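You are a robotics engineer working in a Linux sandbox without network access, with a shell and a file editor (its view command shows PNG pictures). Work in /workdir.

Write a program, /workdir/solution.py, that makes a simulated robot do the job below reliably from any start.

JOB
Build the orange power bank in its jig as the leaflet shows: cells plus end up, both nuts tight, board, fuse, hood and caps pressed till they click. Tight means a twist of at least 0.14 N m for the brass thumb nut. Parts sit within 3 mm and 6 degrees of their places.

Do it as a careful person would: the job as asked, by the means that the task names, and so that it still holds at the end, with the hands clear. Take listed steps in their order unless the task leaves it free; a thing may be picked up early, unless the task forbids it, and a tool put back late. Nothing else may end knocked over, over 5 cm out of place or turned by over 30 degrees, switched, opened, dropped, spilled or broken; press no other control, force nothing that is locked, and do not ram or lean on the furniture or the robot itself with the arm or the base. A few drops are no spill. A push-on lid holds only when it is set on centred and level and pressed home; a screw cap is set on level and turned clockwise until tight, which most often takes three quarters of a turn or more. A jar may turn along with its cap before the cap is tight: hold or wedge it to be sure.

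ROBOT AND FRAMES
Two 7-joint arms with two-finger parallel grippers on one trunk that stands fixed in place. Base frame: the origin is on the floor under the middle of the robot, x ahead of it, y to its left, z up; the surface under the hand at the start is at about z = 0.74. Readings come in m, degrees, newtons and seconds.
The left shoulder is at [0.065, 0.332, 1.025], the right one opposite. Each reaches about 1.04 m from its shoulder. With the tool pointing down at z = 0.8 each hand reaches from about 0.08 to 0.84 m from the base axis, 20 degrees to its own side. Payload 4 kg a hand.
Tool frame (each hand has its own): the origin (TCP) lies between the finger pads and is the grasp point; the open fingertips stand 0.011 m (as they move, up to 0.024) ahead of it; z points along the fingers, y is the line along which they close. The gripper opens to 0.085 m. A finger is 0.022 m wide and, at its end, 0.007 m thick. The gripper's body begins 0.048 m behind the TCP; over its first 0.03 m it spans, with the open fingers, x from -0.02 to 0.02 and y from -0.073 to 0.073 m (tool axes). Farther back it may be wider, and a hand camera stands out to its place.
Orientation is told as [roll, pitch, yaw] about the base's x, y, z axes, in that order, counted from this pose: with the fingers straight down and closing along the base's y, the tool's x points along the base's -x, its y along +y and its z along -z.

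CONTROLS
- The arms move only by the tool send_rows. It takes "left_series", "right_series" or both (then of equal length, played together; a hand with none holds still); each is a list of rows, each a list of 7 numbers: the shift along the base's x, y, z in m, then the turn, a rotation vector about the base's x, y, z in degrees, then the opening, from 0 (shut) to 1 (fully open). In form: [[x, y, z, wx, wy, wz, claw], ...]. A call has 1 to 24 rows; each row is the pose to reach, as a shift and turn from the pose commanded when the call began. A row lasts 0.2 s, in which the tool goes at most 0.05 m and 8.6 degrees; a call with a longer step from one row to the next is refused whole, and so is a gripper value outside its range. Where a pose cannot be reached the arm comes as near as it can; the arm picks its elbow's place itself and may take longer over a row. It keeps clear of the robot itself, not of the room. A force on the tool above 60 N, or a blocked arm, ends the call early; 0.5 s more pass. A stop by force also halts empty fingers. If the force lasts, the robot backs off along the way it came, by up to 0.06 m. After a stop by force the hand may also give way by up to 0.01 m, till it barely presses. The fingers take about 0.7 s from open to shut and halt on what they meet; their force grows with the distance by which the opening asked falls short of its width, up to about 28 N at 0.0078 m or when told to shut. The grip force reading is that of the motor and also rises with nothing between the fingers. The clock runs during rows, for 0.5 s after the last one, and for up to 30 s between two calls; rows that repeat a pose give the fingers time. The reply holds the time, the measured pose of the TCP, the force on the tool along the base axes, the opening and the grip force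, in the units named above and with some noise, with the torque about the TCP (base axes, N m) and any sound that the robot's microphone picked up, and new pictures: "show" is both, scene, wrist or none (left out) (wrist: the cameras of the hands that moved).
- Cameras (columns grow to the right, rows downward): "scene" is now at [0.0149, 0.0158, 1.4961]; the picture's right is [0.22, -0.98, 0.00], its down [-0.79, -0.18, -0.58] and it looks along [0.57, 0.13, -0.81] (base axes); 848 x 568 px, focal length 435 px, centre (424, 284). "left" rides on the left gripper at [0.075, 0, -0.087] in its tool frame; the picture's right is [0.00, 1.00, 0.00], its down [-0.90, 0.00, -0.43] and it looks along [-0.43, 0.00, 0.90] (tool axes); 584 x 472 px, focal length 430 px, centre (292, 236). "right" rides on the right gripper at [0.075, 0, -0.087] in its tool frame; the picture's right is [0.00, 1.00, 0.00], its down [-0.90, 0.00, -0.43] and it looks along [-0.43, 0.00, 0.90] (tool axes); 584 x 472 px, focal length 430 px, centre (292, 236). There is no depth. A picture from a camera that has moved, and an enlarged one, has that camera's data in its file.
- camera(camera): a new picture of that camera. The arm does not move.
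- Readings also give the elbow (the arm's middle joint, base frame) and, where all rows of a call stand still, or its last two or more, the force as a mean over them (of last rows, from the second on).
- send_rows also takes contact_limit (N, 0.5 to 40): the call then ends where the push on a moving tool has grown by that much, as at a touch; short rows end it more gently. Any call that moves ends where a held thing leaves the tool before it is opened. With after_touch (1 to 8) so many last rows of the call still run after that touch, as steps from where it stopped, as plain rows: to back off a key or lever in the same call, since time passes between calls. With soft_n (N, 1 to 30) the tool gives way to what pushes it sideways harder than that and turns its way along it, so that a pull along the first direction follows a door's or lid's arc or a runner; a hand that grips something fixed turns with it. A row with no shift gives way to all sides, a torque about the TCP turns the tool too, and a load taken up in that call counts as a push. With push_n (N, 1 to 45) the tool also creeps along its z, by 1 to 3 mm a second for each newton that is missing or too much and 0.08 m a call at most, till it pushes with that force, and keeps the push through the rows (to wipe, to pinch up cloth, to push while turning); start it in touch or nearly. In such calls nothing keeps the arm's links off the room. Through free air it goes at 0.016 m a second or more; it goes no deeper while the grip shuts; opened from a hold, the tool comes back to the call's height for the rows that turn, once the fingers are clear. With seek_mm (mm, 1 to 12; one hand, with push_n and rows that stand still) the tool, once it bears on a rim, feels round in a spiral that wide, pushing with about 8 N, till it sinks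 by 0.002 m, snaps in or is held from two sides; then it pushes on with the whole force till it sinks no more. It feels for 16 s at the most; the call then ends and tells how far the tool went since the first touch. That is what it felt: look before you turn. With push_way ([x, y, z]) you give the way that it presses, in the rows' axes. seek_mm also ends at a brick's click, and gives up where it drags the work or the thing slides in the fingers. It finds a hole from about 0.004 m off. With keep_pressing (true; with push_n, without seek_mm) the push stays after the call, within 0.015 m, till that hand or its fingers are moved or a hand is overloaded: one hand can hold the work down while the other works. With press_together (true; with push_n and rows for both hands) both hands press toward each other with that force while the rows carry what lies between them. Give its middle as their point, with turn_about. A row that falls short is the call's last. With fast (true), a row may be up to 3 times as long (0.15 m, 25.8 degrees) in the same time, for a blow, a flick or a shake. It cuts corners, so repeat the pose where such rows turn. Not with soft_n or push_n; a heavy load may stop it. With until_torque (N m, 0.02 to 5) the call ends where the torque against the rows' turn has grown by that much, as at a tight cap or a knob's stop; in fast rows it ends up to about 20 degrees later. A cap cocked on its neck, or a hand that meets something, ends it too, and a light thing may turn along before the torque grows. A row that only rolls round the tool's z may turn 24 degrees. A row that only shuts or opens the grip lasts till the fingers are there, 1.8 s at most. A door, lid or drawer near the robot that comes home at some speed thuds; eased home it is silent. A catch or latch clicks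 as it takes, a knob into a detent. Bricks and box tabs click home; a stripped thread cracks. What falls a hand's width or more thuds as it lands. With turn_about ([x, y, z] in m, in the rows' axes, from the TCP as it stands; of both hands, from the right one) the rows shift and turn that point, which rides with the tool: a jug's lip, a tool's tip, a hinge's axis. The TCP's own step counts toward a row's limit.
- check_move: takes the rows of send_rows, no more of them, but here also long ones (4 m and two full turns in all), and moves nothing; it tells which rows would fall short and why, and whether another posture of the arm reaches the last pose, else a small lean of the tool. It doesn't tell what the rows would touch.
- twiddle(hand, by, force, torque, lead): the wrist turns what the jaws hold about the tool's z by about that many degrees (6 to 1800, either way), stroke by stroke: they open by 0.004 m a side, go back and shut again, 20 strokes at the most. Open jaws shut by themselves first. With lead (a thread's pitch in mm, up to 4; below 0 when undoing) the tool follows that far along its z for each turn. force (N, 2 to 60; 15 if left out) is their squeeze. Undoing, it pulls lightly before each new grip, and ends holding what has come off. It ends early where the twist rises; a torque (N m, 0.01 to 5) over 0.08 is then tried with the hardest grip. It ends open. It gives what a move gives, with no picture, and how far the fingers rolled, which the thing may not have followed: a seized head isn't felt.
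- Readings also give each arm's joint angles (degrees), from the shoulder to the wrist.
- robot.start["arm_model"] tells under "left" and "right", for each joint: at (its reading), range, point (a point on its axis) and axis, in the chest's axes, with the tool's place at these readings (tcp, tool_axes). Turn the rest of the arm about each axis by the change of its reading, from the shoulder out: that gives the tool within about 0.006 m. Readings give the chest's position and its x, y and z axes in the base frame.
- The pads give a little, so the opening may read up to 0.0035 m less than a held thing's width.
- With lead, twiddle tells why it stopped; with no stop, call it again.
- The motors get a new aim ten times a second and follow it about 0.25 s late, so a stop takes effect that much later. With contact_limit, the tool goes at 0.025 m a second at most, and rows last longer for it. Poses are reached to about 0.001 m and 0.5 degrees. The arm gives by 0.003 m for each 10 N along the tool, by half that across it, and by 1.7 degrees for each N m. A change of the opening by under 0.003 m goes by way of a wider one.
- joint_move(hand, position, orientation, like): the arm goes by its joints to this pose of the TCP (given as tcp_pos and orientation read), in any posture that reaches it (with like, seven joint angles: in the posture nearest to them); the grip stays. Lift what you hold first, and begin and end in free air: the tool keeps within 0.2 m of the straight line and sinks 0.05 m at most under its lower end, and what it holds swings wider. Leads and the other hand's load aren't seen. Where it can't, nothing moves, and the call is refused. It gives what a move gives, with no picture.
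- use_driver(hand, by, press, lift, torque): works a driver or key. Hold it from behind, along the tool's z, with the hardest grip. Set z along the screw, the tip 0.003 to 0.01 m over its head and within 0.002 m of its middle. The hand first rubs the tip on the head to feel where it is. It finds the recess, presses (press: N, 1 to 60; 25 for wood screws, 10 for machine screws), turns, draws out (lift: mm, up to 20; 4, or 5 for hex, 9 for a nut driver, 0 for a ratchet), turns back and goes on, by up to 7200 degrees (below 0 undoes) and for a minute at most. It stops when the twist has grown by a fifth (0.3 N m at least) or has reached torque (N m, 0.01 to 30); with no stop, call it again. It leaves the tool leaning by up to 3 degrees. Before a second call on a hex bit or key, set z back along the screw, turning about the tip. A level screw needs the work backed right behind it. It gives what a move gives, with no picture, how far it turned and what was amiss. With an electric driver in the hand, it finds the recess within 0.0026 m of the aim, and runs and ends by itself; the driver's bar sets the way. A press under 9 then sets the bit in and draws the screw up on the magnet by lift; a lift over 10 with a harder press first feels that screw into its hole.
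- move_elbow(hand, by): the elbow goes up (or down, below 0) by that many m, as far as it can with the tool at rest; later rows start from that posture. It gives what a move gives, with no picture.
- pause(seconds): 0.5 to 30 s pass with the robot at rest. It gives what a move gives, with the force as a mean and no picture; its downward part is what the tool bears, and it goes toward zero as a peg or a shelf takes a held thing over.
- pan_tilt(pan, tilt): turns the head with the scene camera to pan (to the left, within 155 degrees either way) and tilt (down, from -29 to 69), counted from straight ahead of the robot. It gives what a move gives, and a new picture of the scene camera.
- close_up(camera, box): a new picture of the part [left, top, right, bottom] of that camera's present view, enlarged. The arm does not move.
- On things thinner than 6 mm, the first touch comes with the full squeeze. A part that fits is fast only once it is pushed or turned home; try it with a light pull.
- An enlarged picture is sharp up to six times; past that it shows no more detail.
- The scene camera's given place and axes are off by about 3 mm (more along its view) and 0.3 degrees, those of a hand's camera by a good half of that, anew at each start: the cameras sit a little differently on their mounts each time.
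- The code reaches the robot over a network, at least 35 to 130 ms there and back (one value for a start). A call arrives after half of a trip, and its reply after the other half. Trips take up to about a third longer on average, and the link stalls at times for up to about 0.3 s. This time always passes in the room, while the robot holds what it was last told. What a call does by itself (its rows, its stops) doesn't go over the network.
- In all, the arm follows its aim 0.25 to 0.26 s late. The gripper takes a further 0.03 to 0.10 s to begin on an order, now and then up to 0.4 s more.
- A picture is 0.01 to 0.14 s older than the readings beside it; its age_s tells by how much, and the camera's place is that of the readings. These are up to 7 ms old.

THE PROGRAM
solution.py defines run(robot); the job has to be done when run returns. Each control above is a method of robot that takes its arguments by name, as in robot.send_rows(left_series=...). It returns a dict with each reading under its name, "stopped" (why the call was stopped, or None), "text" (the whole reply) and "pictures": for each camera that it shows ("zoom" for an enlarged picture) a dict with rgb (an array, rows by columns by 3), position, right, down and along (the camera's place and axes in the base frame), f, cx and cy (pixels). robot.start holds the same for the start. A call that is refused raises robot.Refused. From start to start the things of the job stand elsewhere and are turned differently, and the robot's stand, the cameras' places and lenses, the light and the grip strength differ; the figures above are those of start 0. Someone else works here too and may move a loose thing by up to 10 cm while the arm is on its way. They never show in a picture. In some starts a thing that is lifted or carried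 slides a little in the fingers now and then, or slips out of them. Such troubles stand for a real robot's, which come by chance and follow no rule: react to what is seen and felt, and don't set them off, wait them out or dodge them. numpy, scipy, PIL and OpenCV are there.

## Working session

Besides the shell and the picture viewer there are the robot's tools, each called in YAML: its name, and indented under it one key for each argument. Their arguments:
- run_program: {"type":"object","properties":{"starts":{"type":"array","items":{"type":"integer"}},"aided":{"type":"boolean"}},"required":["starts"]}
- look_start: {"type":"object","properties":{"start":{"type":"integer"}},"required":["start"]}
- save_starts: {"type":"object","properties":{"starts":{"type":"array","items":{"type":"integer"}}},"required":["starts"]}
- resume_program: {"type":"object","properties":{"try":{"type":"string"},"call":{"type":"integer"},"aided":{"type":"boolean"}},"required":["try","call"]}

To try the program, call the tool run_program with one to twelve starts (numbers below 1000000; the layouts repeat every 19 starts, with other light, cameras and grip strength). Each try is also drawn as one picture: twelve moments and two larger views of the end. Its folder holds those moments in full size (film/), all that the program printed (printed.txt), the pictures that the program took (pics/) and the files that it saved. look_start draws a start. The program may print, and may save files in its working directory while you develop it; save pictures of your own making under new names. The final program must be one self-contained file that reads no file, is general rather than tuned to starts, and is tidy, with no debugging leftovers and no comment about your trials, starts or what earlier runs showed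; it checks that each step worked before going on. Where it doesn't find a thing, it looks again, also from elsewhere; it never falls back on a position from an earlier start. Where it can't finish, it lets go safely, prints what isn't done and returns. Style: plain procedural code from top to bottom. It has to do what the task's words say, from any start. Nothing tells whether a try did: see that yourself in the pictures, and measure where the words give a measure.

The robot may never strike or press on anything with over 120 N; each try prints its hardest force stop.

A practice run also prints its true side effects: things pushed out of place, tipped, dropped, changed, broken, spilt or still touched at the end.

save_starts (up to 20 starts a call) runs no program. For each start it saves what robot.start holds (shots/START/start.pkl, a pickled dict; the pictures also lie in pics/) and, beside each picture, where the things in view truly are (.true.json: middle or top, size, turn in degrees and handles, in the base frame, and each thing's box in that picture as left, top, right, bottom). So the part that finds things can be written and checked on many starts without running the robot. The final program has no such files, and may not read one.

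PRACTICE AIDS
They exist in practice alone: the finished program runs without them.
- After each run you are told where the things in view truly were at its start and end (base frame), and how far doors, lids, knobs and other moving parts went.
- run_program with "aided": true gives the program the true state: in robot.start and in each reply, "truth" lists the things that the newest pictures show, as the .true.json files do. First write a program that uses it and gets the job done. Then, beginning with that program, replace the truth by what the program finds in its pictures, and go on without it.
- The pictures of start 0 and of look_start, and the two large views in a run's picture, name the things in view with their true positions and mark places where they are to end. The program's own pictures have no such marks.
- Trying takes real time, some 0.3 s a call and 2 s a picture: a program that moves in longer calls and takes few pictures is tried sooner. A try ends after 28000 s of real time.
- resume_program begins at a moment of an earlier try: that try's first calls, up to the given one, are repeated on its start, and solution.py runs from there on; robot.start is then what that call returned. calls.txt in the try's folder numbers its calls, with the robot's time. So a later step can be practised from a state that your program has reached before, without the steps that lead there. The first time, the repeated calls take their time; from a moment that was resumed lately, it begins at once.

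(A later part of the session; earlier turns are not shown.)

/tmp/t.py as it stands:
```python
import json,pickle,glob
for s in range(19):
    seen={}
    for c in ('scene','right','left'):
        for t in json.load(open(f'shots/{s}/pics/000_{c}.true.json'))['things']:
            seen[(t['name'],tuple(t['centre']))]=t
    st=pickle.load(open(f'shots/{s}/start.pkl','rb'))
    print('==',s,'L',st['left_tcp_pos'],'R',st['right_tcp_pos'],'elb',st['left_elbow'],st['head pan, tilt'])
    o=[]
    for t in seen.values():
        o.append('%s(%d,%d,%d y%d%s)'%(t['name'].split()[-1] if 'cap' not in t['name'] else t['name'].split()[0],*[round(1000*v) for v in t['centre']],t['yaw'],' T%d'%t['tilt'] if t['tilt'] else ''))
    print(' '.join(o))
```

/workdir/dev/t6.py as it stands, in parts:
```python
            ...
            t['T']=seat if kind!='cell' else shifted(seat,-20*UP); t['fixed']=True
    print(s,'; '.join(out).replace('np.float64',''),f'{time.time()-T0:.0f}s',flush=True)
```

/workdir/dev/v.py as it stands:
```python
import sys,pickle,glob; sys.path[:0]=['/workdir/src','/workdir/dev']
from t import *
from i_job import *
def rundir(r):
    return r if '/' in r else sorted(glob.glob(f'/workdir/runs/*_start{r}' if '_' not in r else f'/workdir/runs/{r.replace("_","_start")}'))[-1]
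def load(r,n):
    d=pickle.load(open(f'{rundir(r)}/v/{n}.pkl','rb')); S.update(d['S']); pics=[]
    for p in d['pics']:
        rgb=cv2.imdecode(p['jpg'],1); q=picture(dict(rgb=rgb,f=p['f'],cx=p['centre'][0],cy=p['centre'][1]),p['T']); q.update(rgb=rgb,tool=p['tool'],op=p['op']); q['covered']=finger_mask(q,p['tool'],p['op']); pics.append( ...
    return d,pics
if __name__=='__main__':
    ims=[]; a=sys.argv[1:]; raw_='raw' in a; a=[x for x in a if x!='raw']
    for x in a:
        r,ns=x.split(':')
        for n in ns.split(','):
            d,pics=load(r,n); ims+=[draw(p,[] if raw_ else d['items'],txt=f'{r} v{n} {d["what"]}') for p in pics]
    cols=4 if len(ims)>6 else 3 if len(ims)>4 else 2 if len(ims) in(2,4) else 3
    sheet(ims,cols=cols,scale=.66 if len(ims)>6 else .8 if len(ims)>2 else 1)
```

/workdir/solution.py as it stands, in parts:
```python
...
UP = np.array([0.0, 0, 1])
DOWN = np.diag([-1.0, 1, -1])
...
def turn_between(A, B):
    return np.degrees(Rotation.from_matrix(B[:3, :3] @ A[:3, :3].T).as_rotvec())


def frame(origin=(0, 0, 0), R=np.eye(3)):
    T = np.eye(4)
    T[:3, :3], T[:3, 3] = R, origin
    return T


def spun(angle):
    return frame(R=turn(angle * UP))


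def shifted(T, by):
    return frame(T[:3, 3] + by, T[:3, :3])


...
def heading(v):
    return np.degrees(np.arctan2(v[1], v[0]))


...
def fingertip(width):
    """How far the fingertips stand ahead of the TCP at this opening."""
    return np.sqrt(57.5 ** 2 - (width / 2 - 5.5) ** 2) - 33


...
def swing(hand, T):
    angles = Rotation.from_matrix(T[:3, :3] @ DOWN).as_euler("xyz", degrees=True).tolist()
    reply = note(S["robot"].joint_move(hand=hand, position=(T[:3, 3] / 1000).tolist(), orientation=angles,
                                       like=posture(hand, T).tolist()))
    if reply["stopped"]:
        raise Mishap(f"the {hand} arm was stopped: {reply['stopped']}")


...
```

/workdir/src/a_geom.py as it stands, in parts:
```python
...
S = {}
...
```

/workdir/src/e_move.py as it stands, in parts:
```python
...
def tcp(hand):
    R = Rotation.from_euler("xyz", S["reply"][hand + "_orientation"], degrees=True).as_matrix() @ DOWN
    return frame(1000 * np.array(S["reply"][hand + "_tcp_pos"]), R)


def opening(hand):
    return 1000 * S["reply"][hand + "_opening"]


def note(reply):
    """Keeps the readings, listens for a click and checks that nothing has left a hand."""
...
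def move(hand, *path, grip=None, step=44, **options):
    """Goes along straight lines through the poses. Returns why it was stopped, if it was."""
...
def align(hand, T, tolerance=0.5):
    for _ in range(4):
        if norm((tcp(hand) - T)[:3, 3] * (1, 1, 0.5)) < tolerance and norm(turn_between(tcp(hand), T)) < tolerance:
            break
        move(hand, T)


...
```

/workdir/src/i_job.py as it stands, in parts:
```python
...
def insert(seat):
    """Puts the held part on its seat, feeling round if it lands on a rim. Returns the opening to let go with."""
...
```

```bash
cd /workdir/runs/027_start38; sed 's/np.float64//g; s/stops so far: [0-9]* *|* *//' log.txt | grep -v '> *$' | awk '$1>755 && $1<1800' | grep -v 'fingers rolled: 4' | cut -c1-200 | awk '!/twiddle at/ || c++%6==0' | head -70; tail -1 log.txt; sed -n '432,446p' calls.txt | cut -c1-200
```

```text
818 #523   twiddle at stroke 26 True
862 #541   > fingers rolled: 16.0 | strokes: 2 | stopped: the twist at the wrist rose to the torque asked for
870 #546   seated v45 nut 0.68 [-0.6  0.1 -0.2] [-0.7  0.9 -0.2] [-57.1   8.4  79.4] yaw -0.2 tilt 1.2
870 #546 ==== step 11 nut cpu 79
880 #555   inspect v46 nut 0.59 [ 30.3 197.9   5.4] yaw 90.8 tilt 6.3
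880 #555 plan nut direct 3.1 None
880 #555 pick left nut cost 3.1 lean 14 open 30
900 #561   hover v47 nut 0.61 [ 30.3 197.9   6. ] yaw 91.0 tilt 5.9
906 #565   short [-0.4 -0.5 -0.8]
907 #566   > stopped in row 1 (left hand): the held thing left the tool; the commanded pose is now the measured one
907 #566 !! Trouble: the left arm was stopped: stopped in row 1 (left hand): the held thing left the tool; the commanded pose is now the measured one.
907 #566 ==== step 11 nut cpu 87
923 #577   inspect v48 nut 0.54 [ 21.6 200.    5.2] yaw 95.5 tilt 3.5
923 #577 plan nut direct 2.7 None
923 #577 pick left nut cost 2.7 lean 20 open 30
937 #583   hover v49 nut 0.78 [ 21.7 200.    5. ] yaw 95.3 tilt 0.0
942 #586   short [0.2 0.2 0. ]
953 #593   held v50 nut 0.60 [ 0.7 -0.1  0.2][-0.1  0.1 -0. ] [ 56.7   9.5 108.2] yaw 150.2 tilt 0.5
957 #596   push 4 [-0.2  0.2 -0.2] [0.7, 0.8, 0.3] False
1141 #694   twiddle at stroke 28 True
1263 #730   twiddle at stroke 34 True
1388 #766   twiddle at stroke 40 True
1473 #792 !! Trouble: the nut does not get tight.
1473 #792 ==== step 11 nut cpu 96
1483 #799   inspect v51 nut 0.53 [57.   8.4 80.1] yaw 90.2 tilt 2.3
1483 #799 plan nut direct 0.3 None
1483 #799 pick left nut cost 0.3 lean 2 open 30
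1490 #803   hover v52 nut 0.69 [57.   8.4 80.2] yaw 90.3 tilt 1.9
1494 #806   short [-0.1  0.3 -0.3]
1501 #812   held v53 nut 0.47 [ 1.7 -0.1  0.2][ 0.   3.9 -0. ] [ 58.5   7.8 107.6] yaw 89.8 tilt 3.9
1504 #815   push 4 [ 0.2 -0.7  5.9] [-0.5, 0.3, -3.2] False
1507 #819   held v54 nut 0.51 [-1.4 -0.1  0.1][0.  3.6 0. ] [ 56.5  10.6 107.7] yaw 89.9 tilt 4.0
1513 #825   push 4 [-0.1 -1.4  4. ] [-0.1, 1.0, -2.8] False
1515 #826   push 9 [-0.3 -0.9  4. ] [0.2, 0.0, -1.7] False
1519 #831   push 4 [-0.1  0.5  4.2] [-0.2, -0.1, -1.6] False
1525 #837   push 4 [ 0.6 -0.2  4.7] [-0.2, 0.3, -2.4] False
1530 #843   push 4 [ 0.3 -1.1  4.8] [0.3, -0.1, -3.5] False
1535 #848   push 4 [ 0.2 -0.7  5.3] [-1.1, -0.9, -2.3] False
1538 #851   push 4 [-0.4 -0.5  5.2] [-0.5, 0.0, -2.2] False
1543 #857   push 4 [0.6 0.  5.6] [-0.1, -0.6, -2.4] False
1548 #862   push 4 [ 0.5 -0.7  5.6] [0.1, 0.2, -2.7] False
1552 #866   push 4 [-0.  -0.1  6.1] [-0.1, -1.5, -2.2] False
1555 #870   push 4 [-0.1  0.7  6.4] [-1.0, -0.2, -3.0] False
1557 #872   > stopped in row 1 (left hand): the held thing left the tool; the commanded pose is now the measured one
1557 #872 !! Trouble: the nut slipped out of the left hand.
1557 #872 ==== step 11 nut cpu 102
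1576 #882 stock v55 hood [158 142  30] 0.77; board [-184   24   18] 0.66; black cap [-40 118   5] 0.67; black cap [153  -2   5] 0.66; blue cap [ 15 114   5] 0.57; fuse [252 -65   2] 0.52 missing {'nut
1629 #918 stock v56 hood [158 142  30] 0.77; board [-184   24   18] 0.66; black cap [-40 118   5] 0.67; black cap [153  -2   5] 0.66; blue cap [ 15 114   5] 0.57; fuse [252 -65   2] 0.52 missing {'nut
1682 #955 stock v57 hood [158 142  30] 0.77; board [-184   24   18] 0.66; black cap [-40 118   5] 0.67; black cap [153  -2   5] 0.66; blue cap [ 15 114   5] 0.57; fuse [252 -65   2] 0.52 missing {'nut
1733 #992 stock v58 hood [158 142  30] 0.77; board [-184   24   18] 0.66; black cap [-40 118   5] 0.67; black cap [153  -2   5] 0.66; blue cap [ 15 114   5] 0.57; fuse [252 -65   2] 0.52; nut [423 218
1748 #1001   inspect v59 nut 0.30 [425.6 221.2   0.9] yaw 91.1 tilt 29.8
1748 #1001 plan nut direct 10.5 None
1748 #1001 pick right nut cost 0.9 lean 20 open 30
1763 #1007   hover v60 nut 0.23 [425.  221.3   9.4] yaw 91.1 tilt 29.9
1767 #1009   short [ 0.2 -0.3  0.4]
3285 #2086 end real 4661 cpu 350
432 662.0 s send_rows
433 662.8 s send_rows
434 664.0 s send_rows
435 667.2 s joint_move
436 668.2 s send_rows
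437 669.0 s send_rows
438 669.7 s send_rows
439 670.5 s send_rows
440 671.3 s send_rows
441 673.2 s send_rows
442 675.4 s send_rows
443 677.0 s send_rows
444 677.8 s send_rows
445 683.6 s twiddle
446 685.3 s send_rows
```

View /workdir/runs/027_start38/film.png

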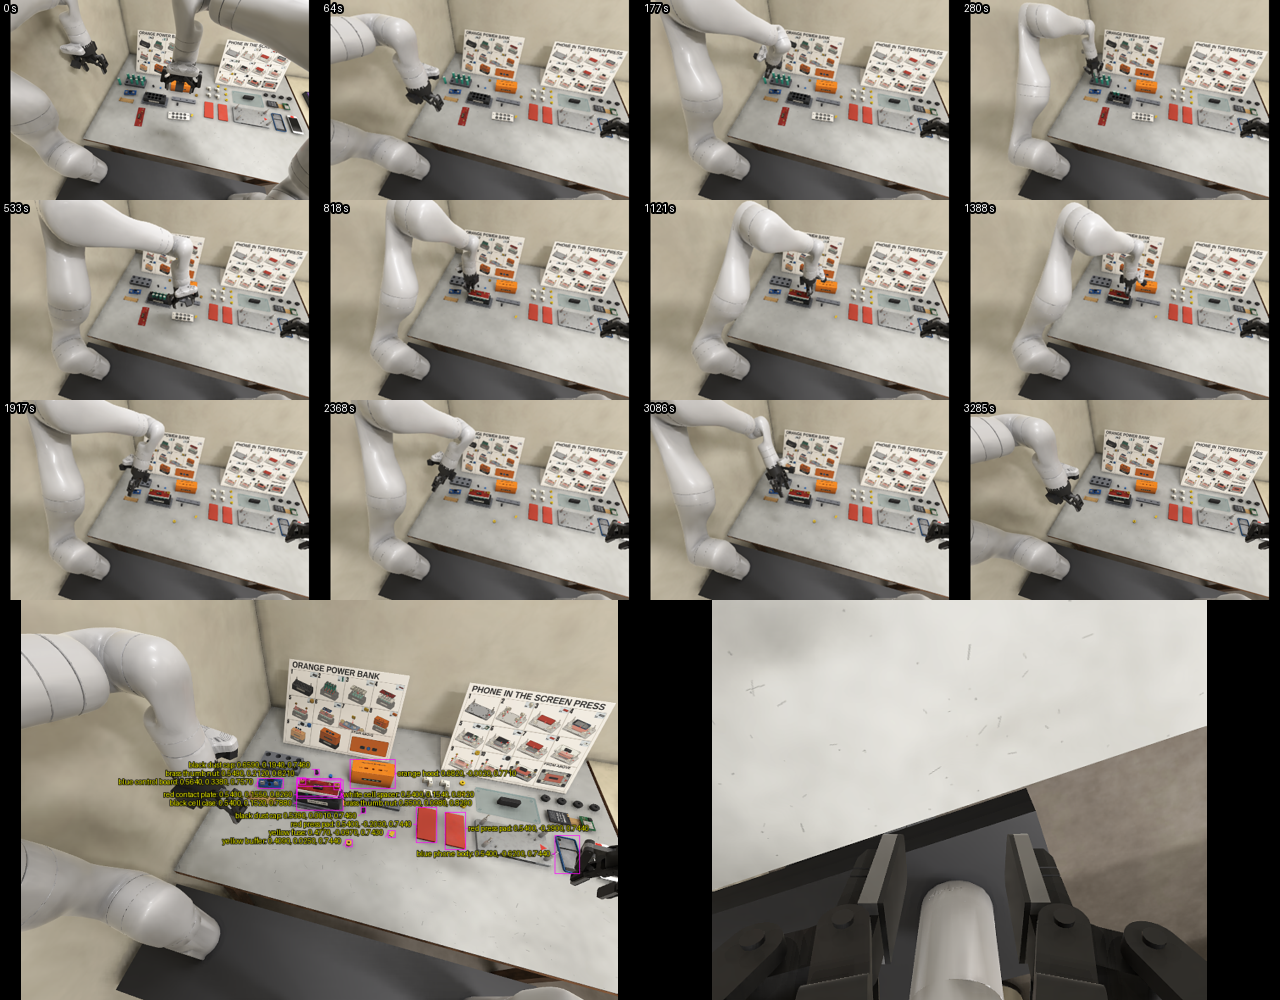

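```bash
cd /workdir/runs/027_start38; sed 's/np.float64//g; s/stops so far: [0-9]* *|* *//' log.txt | grep -v '> *$' | awk '$1>800 && $1<1480' | grep  'fingers rolled\|heard\|twiddle' | cut -c1-200 | head -16; cd /workdir/dev; python v.py 38:42,44,46,47,50,51 ; python - <<'E'
import sys; sys.path.insert(0,'/workdir/dev')
from v import *
for n in (44,45,50,51):
    d,p=load('38',n); print(n,S['reply']['left_joint angles'],S['reply']['left_elbow'],S['reply']['left_orientation'])
E
```

```text
818 #523   > fingers rolled: 45.0 | strokes: 1
818 #523   twiddle at stroke 26 True
831 #529   > fingers rolled: 45.0 | strokes: 1
831 #529   twiddle at stroke 27 True
844 #535   > fingers rolled: 45.0 | strokes: 1
844 #535   twiddle at stroke 28 True
862 #541   > fingers rolled: 16.0 | strokes: 2 | stopped: the twist at the wrist rose to the torque asked for
862 #541   twiddle at stroke 29 True
1116 #682   > fingers rolled: 45.0 | strokes: 1
1116 #682   twiddle at stroke 26 True
1128 #688   > fingers rolled: 45.0 | strokes: 1
1128 #688   twiddle at stroke 27 True
1141 #694   > fingers rolled: 45.0 | strokes: 1
1141 #694   twiddle at stroke 28 True
1161 #700   > fingers rolled: 45.0 | strokes: 2
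1161 #700   twiddle at stroke 29 True
44 [26.8, 33.2, 3.1, 100.4, 25.8, 42.2, -88.1] [0.2676, 0.2302, 1.3768] [-0.1, 20.0, -134.9]
45 [15.1, 30.1, -0.4, 89.0, 4.9, 57.2, -48.1] [0.2653, 0.2797, 1.3922] [0.0, 5.5, -149.9]
50 [39.3, 42.3, 3.5, 81.4, 20.7, 60.5, -108.1] [0.2851, 0.153, 1.3372] [0.1, 20.4, -119.6]
51 [2.9, 37.1, 1.2, 82.3, -35.7, 67.4, 69.6] [0.3126, 0.3224, 1.3611] [21.9, 23.9, 129.3]
```

View /tmp/a.png

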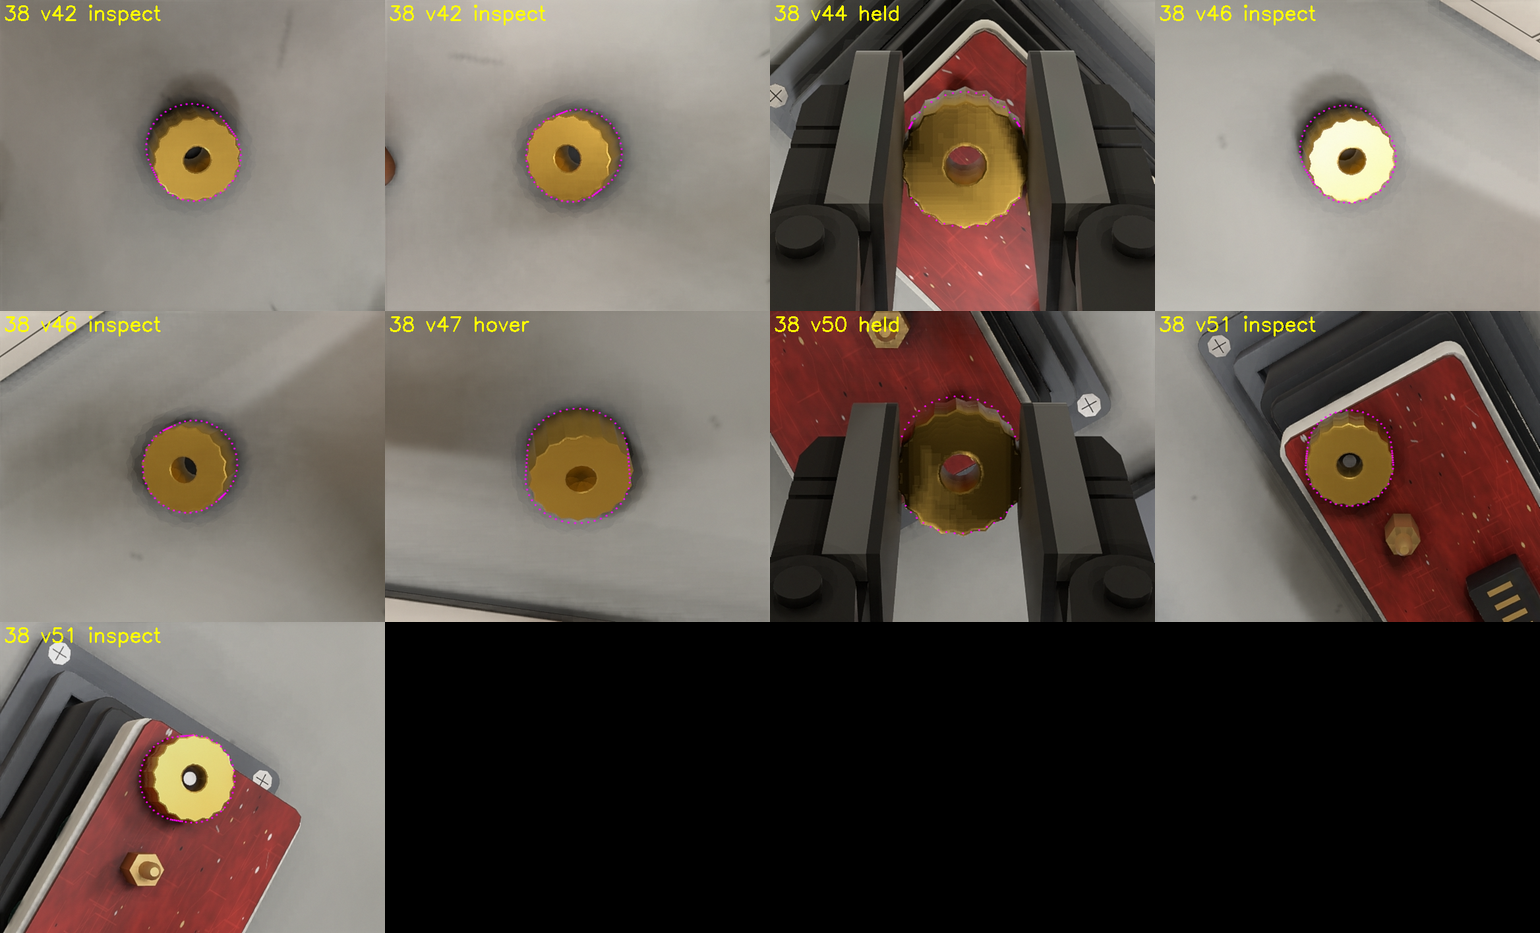

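```bash
cd /workdir; sed -n '676,683p' runs/027_start38/calls.txt; ls runs/027_start38/v | grep cp | tr '\n' ' '; cat > dev/x1.py <<'E'
import sys,pickle; sys.path[:0]=['/workdir/src','/workdir/dev']
from i_job import *
import e_move
np.set_printoptions(precision=2,suppress=True,linewidth=200)
def dn(r):
    extra=[l for l in r["text"].split("\n") if not l.startswith(("time_s","left_","right_","chest","head pan","stops so")) and "joints allow" not in l and "torque grew" not in l]
    if extra: print("  >"," | ".join(extra)[:200])
e_move.dev_note=dn
def run(robot):
    st,n=pickle.load(open('/workdir/runs/027_start38/v/cp566.pkl','rb')); S.update(st); S.update(robot=robot,reply=robot.start,held={}); S['grip']['left']=26
    seat=S['bench']@frame([57,9,80])
    def tool(a,z=-1.5,x=0): return seat@spun(180+a)@frame([x,0,z+fingertip(19.6)],DOWN)
    def roll_to(T,**o): return move("left",tcp("left"),tcp("left")@spun(turn_between(tcp("left"),T)@tcp("left")[:3,2]),**o)
    def ready(a,z=-1.5,x=0): roll_to(tool(a),grip=26); align('left',tool(a,z,x))
    def yaw():
        r=robot.close_up(camera='left',box=[200,200,400,362]); return [t['yaw'] for t in r['truth'] if 'nut' in t['name'] and abs(t['centre'][1]-.098)<.01]
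    def rolls(tq,step,n,g=0):
        z=tcp('left')[:3,2]; a0=heading(-tcp('left')[:,0]); r=note(robot.send_rows(left_series=[[0,0,0,*map(float,z*step*i),g/85] for i in range(1,n+1)],until_torque=tq)); return f"{a0-heading(-tcp('left')[:,0]):.0f}"+('S' if r['stopped'] else '')+f"/{r['left_ft_torque'][2]:.2f}"
    print(S['reply']['left_orientation'],S['reply']['left_joint angles'],S['reply']['left_elbow'],S['reply']['left_grasp_force'],opening('left'),yaw())
    for tq in (.04,.06,.08):
        ready(40); print('air',tq,rolls(tq,4,20,26),S['reply']['left_joint angles'],S['reply']['left_elbow'])
    for z in (-1.5,-4.3):
      for step,n in ((3,16),(12,6)):
        out=[]
        for tq in (.12,.15,.18,.21,.25):
            ready(35,z); move('left',grip=0); out.append(f'{tq}:'+rolls(tq,step,n))
        print('z',z,'step',step,out,S['reply']['left_grasp_force'],yaw())
    for force,tq in ((15,.16),(15,.2),(60,.16),(60,.2),(8,.16),(8,.2)):
        ready(20,-4); print('tw',force,tq); note(robot.twiddle(hand='left',by=45,force=force,torque=tq,lead=.8)); print(yaw())
E
cp dev/x1.py solution.py
```

```text
676 1099.6 s send_rows
677 1101.7 s send_rows
678 1102.5 s send_rows
679 1104.6 s send_rows
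680 1106.3 s send_rows
681 1107.1 s send_rows
682 1115.5 s twiddle
683 1117.2 s send_rows
cp117.pkl cp1204.pkl cp1424.pkl cp145.pkl cp1644.pkl cp180.pkl cp1865.pkl cp214.pkl cp244.pkl cp274.pkl cp307.pkl cp337.pkl cp369.pkl cp401.pkl cp546.pkl cp566.pkl cp792.pkl cp81.pkl cp872.pkl 
```

resume_program:
  try: "027_start38"
  call: 679
  aided: true

```text
start 38: the program ran to its end; ended at 1337 s after 149 calls; force stops 0; side effects: none; picture: runs/028_start38/film.png
truly, at the start (base frame, m): teal cell middle [0.686, 0.39, 0.775], turned -130.0 degrees; teal cell middle [0.686, 0.35, 0.775], turned -93.0 degrees; teal cell middle [0.686, 0.31, 0.775], turned -56.0 degrees; teal cell middle [0.686, 0.27, 0.775], turned -19.0 degrees; teal cell middle [0.63, 0.439, 0.772], turned 158.0 degrees; teal cell middle [0.644, 0.35, 0.775], turned 55.0 degrees; teal cell middle [0.644, 0.31, 0.775], turned 92.0 degrees; teal cell middle [0.644, 0.27, 0.775], turned 129.0 degrees; white cell spacer middle [0.451, -0.019, 0.746], turned -84.0 degrees; red contact plate middle [0.399, 0.218, 0.748], turned -175.0 degrees; brass thumb nut middle [0.738, 0.125, 0.745], turned 82.0 degrees; brass thumb nut middle [0.642, -0.118, 0.745], turned -170.0 degrees; blue control board middle [0.564, 0.338, 0.757], turned -79.0 degrees; yellow fuse middle [0.477, -0.097, 0.743], turned -20.0 degrees; orange hood middle [0.682, -0.002, 0.771], turned -86.0 degrees; blue button cap middle [0.654, 0.14, 0.746], turned -62.0 degrees
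truly, at the end (base frame, m): teal cell middle [0.552, 0.118, 0.78], turned -142.0 degrees; teal cell middle [0.551, 0.166, 0.78], turned -88.0 degrees; teal cell middle [0.528, 0.191, 0.78], turned -74.0 degrees; teal cell middle [0.527, 0.167, 0.78], turned -53.0 degrees; teal cell middle [0.552, 0.19, 0.78], turned 158.0 degrees; teal cell middle [0.552, 0.143, 0.78], turned 36.0 degrees; teal cell middle [0.528, 0.118, 0.78], turned 82.0 degrees; teal cell middle [0.528, 0.143, 0.78], turned 125.0 degrees; white cell spacer middle [0.54, 0.155, 0.807], turned -90.0 degrees; red contact plate middle [0.54, 0.154, 0.821], turned -90.0 degrees; brass thumb nut middle [0.738, 0.133, 0.745], turned 78.0 degrees; brass thumb nut middle [0.549, 0.212, 0.82], turned -137.0 degrees; blue control board middle [0.564, 0.338, 0.757], turned -79.0 degrees; yellow fuse middle [0.477, -0.097, 0.743], turned -20.0 degrees; orange hood middle [0.682, -0.002, 0.771], turned -86.0 degrees; blue button cap middle [0.654, 0.14, 0.746], turned -62.0 degrees
[-0.1, -0.7, -63.8] [52.3, 49.6, 50.4, 84.8, -41.2, 64.7, -110.2] [0.2649, 0.0789, 1.2941] 18.5 0.0 []
air 0.04 80/-0.02 [-5.2, 60.4, -64.9, 81.3, 55.2, 73.0, 65.8] [0.4205, 0.3738, 1.2394]
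air 0.06 80/-0.02 [8.0, 47.0, -31.4, 81.9, 26.5, 58.4, 84.6] [0.3649, 0.2938, 1.3119]
air 0.08 80/0.04 [28.1, 42.6, 4.6, 82.9, -3.3, 54.7, 106.7] [0.3157, 0.2017, 1.3349]
  > stopped in row 9 (left hand): the held thing left the tool; the commanded pose is now the measured one
z -1.5 step 3 ['0.12:48/-0.01', '0.15:22S/-0.02', '0.18:48/-0.02', '0.21:48/-0.03', '0.25:48/-0.02'] 13.4 []
  > stopped in row 4 (left hand): the held thing left the tool; the commanded pose is now the measured one
z -1.5 step 12 ['0.12:72/0.02', '0.15:72/-0.01', '0.18:72/-0.02', '0.21:25S/-0.04', '0.25:72/-0.02'] 20.0 []
z -4.3 step 3 ['0.12:48/-0.01', '0.15:48/0.04', '0.18:48/-0.01', '0.21:48/0.01', '0.25:48/0.00'] 20.5 []
z -4.3 step 12 ['0.12:72/-0.02', '0.15:72/-0.01', '0.18:72/-0.02', '0.21:72/-0.06', '0.25:72/0.00'] 19.5 []
tw 15 0.16
  > fingers rolled: 45.0 | strokes: 1
[]
tw 15 0.2
  > fingers rolled: 45.0 | strokes: 1
[]
tw 60 0.16
  > fingers rolled: 45.0 | strokes: 1
[]
tw 60 0.2
  > fingers rolled: 45.0 | strokes: 1
[]
tw 8 0.16
  > fingers rolled: 45.0 | strokes: 1
[]
tw 8 0.2
  > fingers rolled: 45.0 | strokes: 1
[]
```

```bash
cd /workdir; python - <<'E'
s=open('dev/x1.py').read()
s=s.replace('cp566','cp401').replace('[57,9,80]','[-57,9,80]').replace('-.098)','-.212)')
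s=s.replace('''    for tq in (.04,.06,.08):
        ready(40); print('air',tq,rolls(tq,4,20,26),S['reply']['left_joint angles'],S['reply']['left_elbow'])
''','''    move('left',grip=26); move('left',shifted(tcp('left'),120*UP)); swing('left',shifted(tool(-42),120*UP)); move('left',shifted(tool(-42),20*UP)); align('left',shifted(tool(-42),20*UP)); move('left',tool(-42))
    for a in (-42,42,-42,42,-42,42):
        ready(a); print(a,S['reply']['left_joint angles'],S['reply']['left_elbow'])
''')
open('dev/x1.py','w').write(s)
E
cp dev/x1.py solution.py; sed -n '518,524p' runs/027_start38/calls.txt
```

```text
518 806.2 s send_rows
519 806.9 s send_rows
520 808.5 s send_rows
521 809.7 s send_rows
522 810.4 s send_rows
523 817.7 s twiddle
524 819.6 s send_rows
```

resume_program:
  try: "027_start38"
  call: 520
  aided: true

```text
start 38: the program ran to its end; ended at 1075 s after 162 calls; force stops 0; side effects: none; picture: runs/029_start38/film.png
truly, at the start (base frame, m): teal cell middle [0.686, 0.39, 0.775], turned -130.0 degrees; teal cell middle [0.686, 0.35, 0.775], turned -93.0 degrees; teal cell middle [0.686, 0.31, 0.775], turned -56.0 degrees; teal cell middle [0.686, 0.27, 0.775], turned -19.0 degrees; teal cell middle [0.63, 0.439, 0.772], turned 158.0 degrees; teal cell middle [0.644, 0.35, 0.775], turned 55.0 degrees; teal cell middle [0.644, 0.31, 0.775], turned 92.0 degrees; teal cell middle [0.644, 0.27, 0.775], turned 129.0 degrees; white cell spacer middle [0.451, -0.019, 0.746], turned -84.0 degrees; red contact plate middle [0.399, 0.218, 0.748], turned -175.0 degrees; brass thumb nut middle [0.738, 0.125, 0.745], turned 82.0 degrees; brass thumb nut middle [0.642, -0.118, 0.745], turned -170.0 degrees; blue control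 board middle [0.564, 0.338, 0.757], turned -79.0 degrees; yellow fuse middle [0.477, -0.097, 0.743], turned -20.0 degrees; orange hood middle [0.682, -0.002, 0.771], turned -86.0 degrees; blue button cap middle [0.654, 0.14, 0.746], turned -62.0 degrees
truly, at the end (base frame, m): teal cell middle [0.551, 0.118, 0.78], turned -141.0 degrees; teal cell middle [0.551, 0.167, 0.78], turned -87.0 degrees; teal cell middle [0.527, 0.191, 0.78], turned -74.0 degrees; teal cell middle [0.527, 0.167, 0.78], turned -53.0 degrees; teal cell middle [0.551, 0.191, 0.78], turned 159.0 degrees; teal cell middle [0.551, 0.143, 0.78], turned 36.0 degrees; teal cell middle [0.527, 0.118, 0.78], turned 84.0 degrees; teal cell middle [0.527, 0.143, 0.78], turned 126.0 degrees; white cell spacer middle [0.539, 0.155, 0.807], turned -90.0 degrees; red contact plate middle [0.539, 0.154, 0.821], turned -91.0 degrees; brass thumb nut middle [0.738, 0.125, 0.745], turned 82.0 degrees; brass thumb nut middle [0.549, 0.212, 0.82], turned -148.0 degrees; blue control board middle [0.564, 0.338, 0.757], turned -79.0 degrees; yellow fuse middle [0.477, -0.097, 0.743], turned -20.0 degrees; orange hood middle [0.682, -0.002, 0.771], turned -86.0 degrees; blue button cap middle [0.654, 0.14, 0.746], turned -62.0 degrees
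[-0.1, 0.0, -75.0] [22.8, 38.9, 15.2, 91.8, -12.3, 51.1, -108.0] [0.3079, 0.2329, 1.3511] 22.7 19.900000000000002 [-118.0]
-42 [13.3, 38.6, -0.5, 91.2, 0.7, 50.5, 118.1] [0.3164, 0.275, 1.3558]
42 [48.7, 52.5, 64.0, 93.2, -50.5, 67.5, 75.3] [0.2881, 0.0821, 1.2753]
-42 [13.1, 38.4, -0.5, 91.4, 0.3, 50.1, 118.3] [0.3142, 0.2757, 1.3519]
42 [35.8, 42.1, 36.7, 92.6, -29.2, 55.0, 59.0] [0.2945, 0.1668, 1.3354]
-42 [-4.0, 42.2, -29.1, 91.1, 24.4, 52.9, 98.6] [0.3378, 0.3531, 1.3404]
42 [35.7, 42.1, 36.7, 92.7, -29.4, 55.0, 58.9] [0.2971, 0.1718, 1.3333]
z -1.5 step 3 ['0.12:15S/-0.10', '0.15:22S/-0.10', '0.18:48/0.11', '0.21:48/0.06', '0.25:48/0.03'] 22.4 [-137.0]
z -1.5 step 12 ['0.12:8S/-0.07', '0.15:27S/-0.03', '0.18:72/0.08', '0.21:72/0.15', '0.25:72/0.03'] 22.6 [-139.0]
z -4.3 step 3 ['0.12:10S/-0.06', '0.15:29S/-0.05', '0.18:48/0.01', '0.21:48/0.04', '0.25:48/-0.08'] 23.0 [-141.0]
z -4.3 step 12 ['0.12:14S/-0.06', '0.15:15S/-0.03', '0.18:72/0.05', '0.21:72/0.02', '0.25:72/0.06'] 22.7 [-143.0]
tw 15 0.16
  > fingers rolled: 16.0 | strokes: 2 | stopped: the twist at the wrist rose to the torque asked for
[-143.0]
tw 15 0.2
  > fingers rolled: 45.0 | strokes: 1
[-143.0]
tw 60 0.16
  > fingers rolled: 16.0 | strokes: 2 | stopped: the twist at the wrist rose to the torque asked for
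[-144.0]
tw 60 0.2
  > fingers rolled: 45.0 | strokes: 1
[-148.0]
tw 8 0.16
  > fingers rolled: 19.0 | strokes: 2 | stopped: the twist at the wrist rose to the torque asked for
[-148.0]
tw 8 0.2
  > fingers rolled: 45.0 | strokes: 1
[-148.0]
```

```bash
cd /workdir; ls; ls src dev; wc -l src/*; cat build.py
```

```text
build.py
dev
pics
runs
shots
solution.py
src
start0
dev:
__pycache__
b2.py
base.py
cal0.npy
data
g.py
k1.py
kin.py
l1.py
m1.py
m2.py
m3.py
m4.py
m5.py
m6.py
m7.py
meas.py
mot.py
par.sh
sheet.py
survey.py
sv
sv.py
t.py
t1.py
t2.py
t3.py
t4.py
t5.py
t6.py
t7.py
tri.py
v.py
vis.py
x1.py

src:
__pycache__
a_geom.py
b_shapes.py
c2_grip.py
c3_map.py
c_fit.py
d_find.py
e_move.py
f_plan.py
g_survey.py
h_handle.py
i_job.py
z_dev.py
      0 src/__pycache__
     84 src/a_geom.py
     72 src/b_shapes.py
     50 src/c2_grip.py
     59 src/c3_map.py
    105 src/c_fit.py
    226 src/d_find.py
    176 src/e_move.py
    158 src/f_plan.py
    115 src/g_survey.py
    166 src/h_handle.py
    171 src/i_job.py
     85 src/z_dev.py
   1467 total
import sys,glob,re
final='final' in sys.argv
out=[]
for f in sorted(glob.glob('/workdir/src/[a-y]*.py')):
    ls=open(f).read().rstrip('\n').split('\n')
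    ls=[l for l in ls if not re.match(r'from [a-z]\d?_\w+ import \*',l)]
    if final: ls=[l[4:] if l.startswith('#fin') else l for l in ls if not l.endswith('#dev')]
    out.append('\n'.join(ls))
s='\n\n\n'.join(out)+'\n'
if not final:
    s+=open('/workdir/src/z_dev.py').read()
    for a in sys.argv[1:]:
        if '=' in a: s+=a+'\n'
open('/workdir/solution.py','w').write(s); compile(s,'s','exec'); print(len(s.split('\n')),'lines')wc: src/__pycache__: Is a directory
```

```bash
cd /workdir; cat src/a_geom.py src/b_shapes.py
```

```text
"""Build the orange power bank in its jig.

Lengths are in mm and angles in degrees. A pose is a 4 x 4 matrix. The jig and the parts have
their x axis along the long side, y toward the back and z up. The left hand does all the fitting;
the right hand fetches what lies too far off and turns upright what lies on its side.
"""
from functools import lru_cache
from itertools import product

import cv2
import numpy as np
from scipy.optimize import least_squares
from scipy.spatial.distance import cdist
from scipy.spatial.transform import Rotation

S = {}
UP = np.array([0.0, 0, 1])
DOWN = np.diag([-1.0, 1, -1])


# ---------------------------------------------------------------- geometry

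def turn(vector):
    return cv2.Rodrigues(np.radians(np.asarray(vector, float)))[0]


def turn_between(A, B):
    return np.degrees(Rotation.from_matrix(B[:3, :3] @ A[:3, :3].T).as_rotvec())


def frame(origin=(0, 0, 0), R=np.eye(3)):
    T = np.eye(4)
    T[:3, :3], T[:3, 3] = R, origin
    return T


def spun(angle):
    return frame(R=turn(angle * UP))


def shifted(T, by):
    return frame(T[:3, 3] + by, T[:3, :3])


def inv(T):
    return frame(-T[:3, :3].T @ T[:3, 3], T[:3, :3].T)


def apply(T, points):
    return np.asarray(points, float) @ T[:3, :3].T + T[:3, 3]


def norm(v):
    return np.linalg.norm(v, axis=-1)


def unit(v):
    return v / (norm(v)[..., None] + 1e-12)


def angle_between(a, b):
    return np.degrees(np.arccos(np.clip(unit(a) @ unit(b), -1, 1)))


def heading(v):
    return np.degrees(np.arctan2(v[1], v[0]))


def tilt(T):
    return angle_between(T[:3, 2], UP)


def disc(diameter, x=0, y=0, corners=24):
    a = np.arange(corners) * 2 * np.pi / corners
    return np.c_[x + diameter / 2 * np.cos(a), y + diameter / 2 * np.sin(a)]


def rect(length, width, x=0, y=0, r=0):
    arc = np.radians([0, 30, 60, 90] if r else [45])
    return np.array([(x + sx * (length / 2 - r) + r * np.cos(a + i * np.pi / 2),
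                      y + sy * (width / 2 - r) + r * np.sin(a + i * np.pi / 2))
                     for i, (sx, sy) in enumerate([(1, 1), (-1, 1), (-1, -1), (1, -1)]) for a in arc])


from a_geom import *  #dev
# ---------------------------------------------------------------- shapes

def make_shape(solids, marks=(), step=2.0):
    """A solid is (outline, bottom, top, shade that is stronger inside it than around it).
    A mark on a top face is (outline, height, shade that is stronger around it than inside)."""
    edges, hulls, planes = [], [], []

    def add_edge(a, b, face, other_face, outward, key, is_mark):
        n = max(1, round(norm(b - a) / step))
        for s in (np.arange(n) + 0.5) / n:
            edges.append((a + s * (b - a), unit(b - a), face, other_face, outward, key, is_mark, norm(b - a) / n))

    for outline, bottom, top, key in solids:
        low, high = (np.c_[outline, np.full(len(outline), z)] for z in (bottom, top))
        side = unit(np.cross(np.roll(low, -1, 0) - low, UP))
        hulls.append(np.r_[low, high])
        planes.append((np.r_[side, [UP, -UP]], np.r_[(side * low).sum(1), top, -bottom]))
        for i in range(len(low) if key else 0):
            add_edge(high[i - 1], high[i], side[i - 1], UP, side[i - 1] + UP, key, False)
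            add_edge(low[i - 1], low[i], side[i - 1], -UP, side[i - 1] - UP, key, False)
            add_edge(low[i], high[i], side[i - 1], side[i], side[i - 1] + side[i], key, False)
    for outline, z, key in marks:
        ring = np.c_[outline, np.full(len(outline), z)]
        for a, b in zip(ring, np.roll(ring, -1, 0)):
            add_edge(a, b, UP, -UP, np.cross(UP, b - a), key, True)
    names = "point", "tangent", "face", "other_face", "outward", "key", "is_mark", "length"
    shape = {name: np.array(column) for name, column in zip(names, zip(*edges))}
    corners = np.vstack(hulls)
    shape.update(solids=solids, marks=marks, hulls=hulls, planes=planes, corners=corners,
                 middle=(corners.min(0) + corners.max(0)) / 2, size=norm(np.ptp(corners, axis=0)))
    return shape


POCKETS = [(x, y) for y in (12, -12) for x in (-36, -12, 12, 36)]
STUDS = [(-57, 9), (57, 9)]
PEGS = [(-34, 8), (34, 8)]
PORTS = [(-24, -8), (24, -8)]

SHAPES = {
    "jig": make_shape(
        [(rect(144, 58, r=5), 0, 42, "dark"), (rect(139, 53, r=3), 42, 48, "dark"),
         (rect(180, 88, r=4), 0, 4, "dark"), (rect(157, 70.5), 4, 13, None)]
        + [(disc(12.5, *p, 8), 48, 62, None) for p in STUDS] + [(disc(5, *p, 8), 62, 82.5, None) for p in STUDS],
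        [(disc(19.5, *p), 48, "light") for p in POCKETS]),
    "rack": make_shape([(rect(150, 74, r=4), 0, 20, "dark")], step=3),
    "bar": make_shape([(rect(160, 26, r=3), 0, 11, "dark")], step=3),
    "pad": make_shape([(rect(118, 55, r=4), 0, 8, "red")], step=3),
    "cell": make_shape([(disc(18.3), 0, 64.5, "teal")], [(disc(14), 64.5, "teal")]),
    "spacer": make_shape(
        [(rect(132, 49, r=4), 0, 11, "light")],
        [(disc(19.5, *p), 11, "light") for p in POCKETS] + [(disc(6.4, *p), 11, "light") for p in STUDS]),
    "plate": make_shape(
        [(rect(132, 46, r=3), 0, 1.6, "red"), (rect(30, 14, 0, -7), 1.6, 9, "not red")]
        + [(disc(8, *p, 6), 1.6, 10, None) for p in PEGS] + [(disc(4, *p, 6), 10, 15.5, None) for p in PEGS],
        [(disc(6.4, *p), 1.6, "red") for p in STUDS]),
    "nut": make_shape([(disc(19.6), 0, 10, "yellow")], step=1.5),
    "board": make_shape(
        [(rect(84, 40, r=2), 0, 1.6, "blue"), (rect(23, 9, 0, 11), 1.6, 6.5, "not blue"),
         (rect(8, 8, 0, -8), 1.6, 6, "not blue"), (disc(4, 0, -8, 6), 6, 15, None)]
        + [(rect(14, 6.8, *p), 1.6, 16.6, "not blue") for p in PORTS],
        [(disc(5.2, *p), 1.6, "blue") for p in PEGS], 1.5),
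    "fuse": make_shape(
        [(rect(19, 5.5), 0, 11.5, "yellow")] + [(rect(4.4, 0.8, x), -4.5, 0, "any") for x in (-4.6, 4.6)], step=1),
    "hood": make_shape(
        [(rect(144, 58, r=5), 0, 63, "orange")],
        [(rect(12.6, 5.6, *p), 63, "light") for p in PORTS] + [(disc(8.5, 0, -8), 63, "light")]),
    "black cap": make_shape([(rect(19, 12, r=3), 0, 8, "dark"), (rect(11.6, 4.4), -4, 0, "dark")], step=1),
    "blue cap": make_shape([(disc(14), 0, 7.5, "blue"), (disc(7.2, corners=12), -3.8, 0, "blue")], step=1),
}
```

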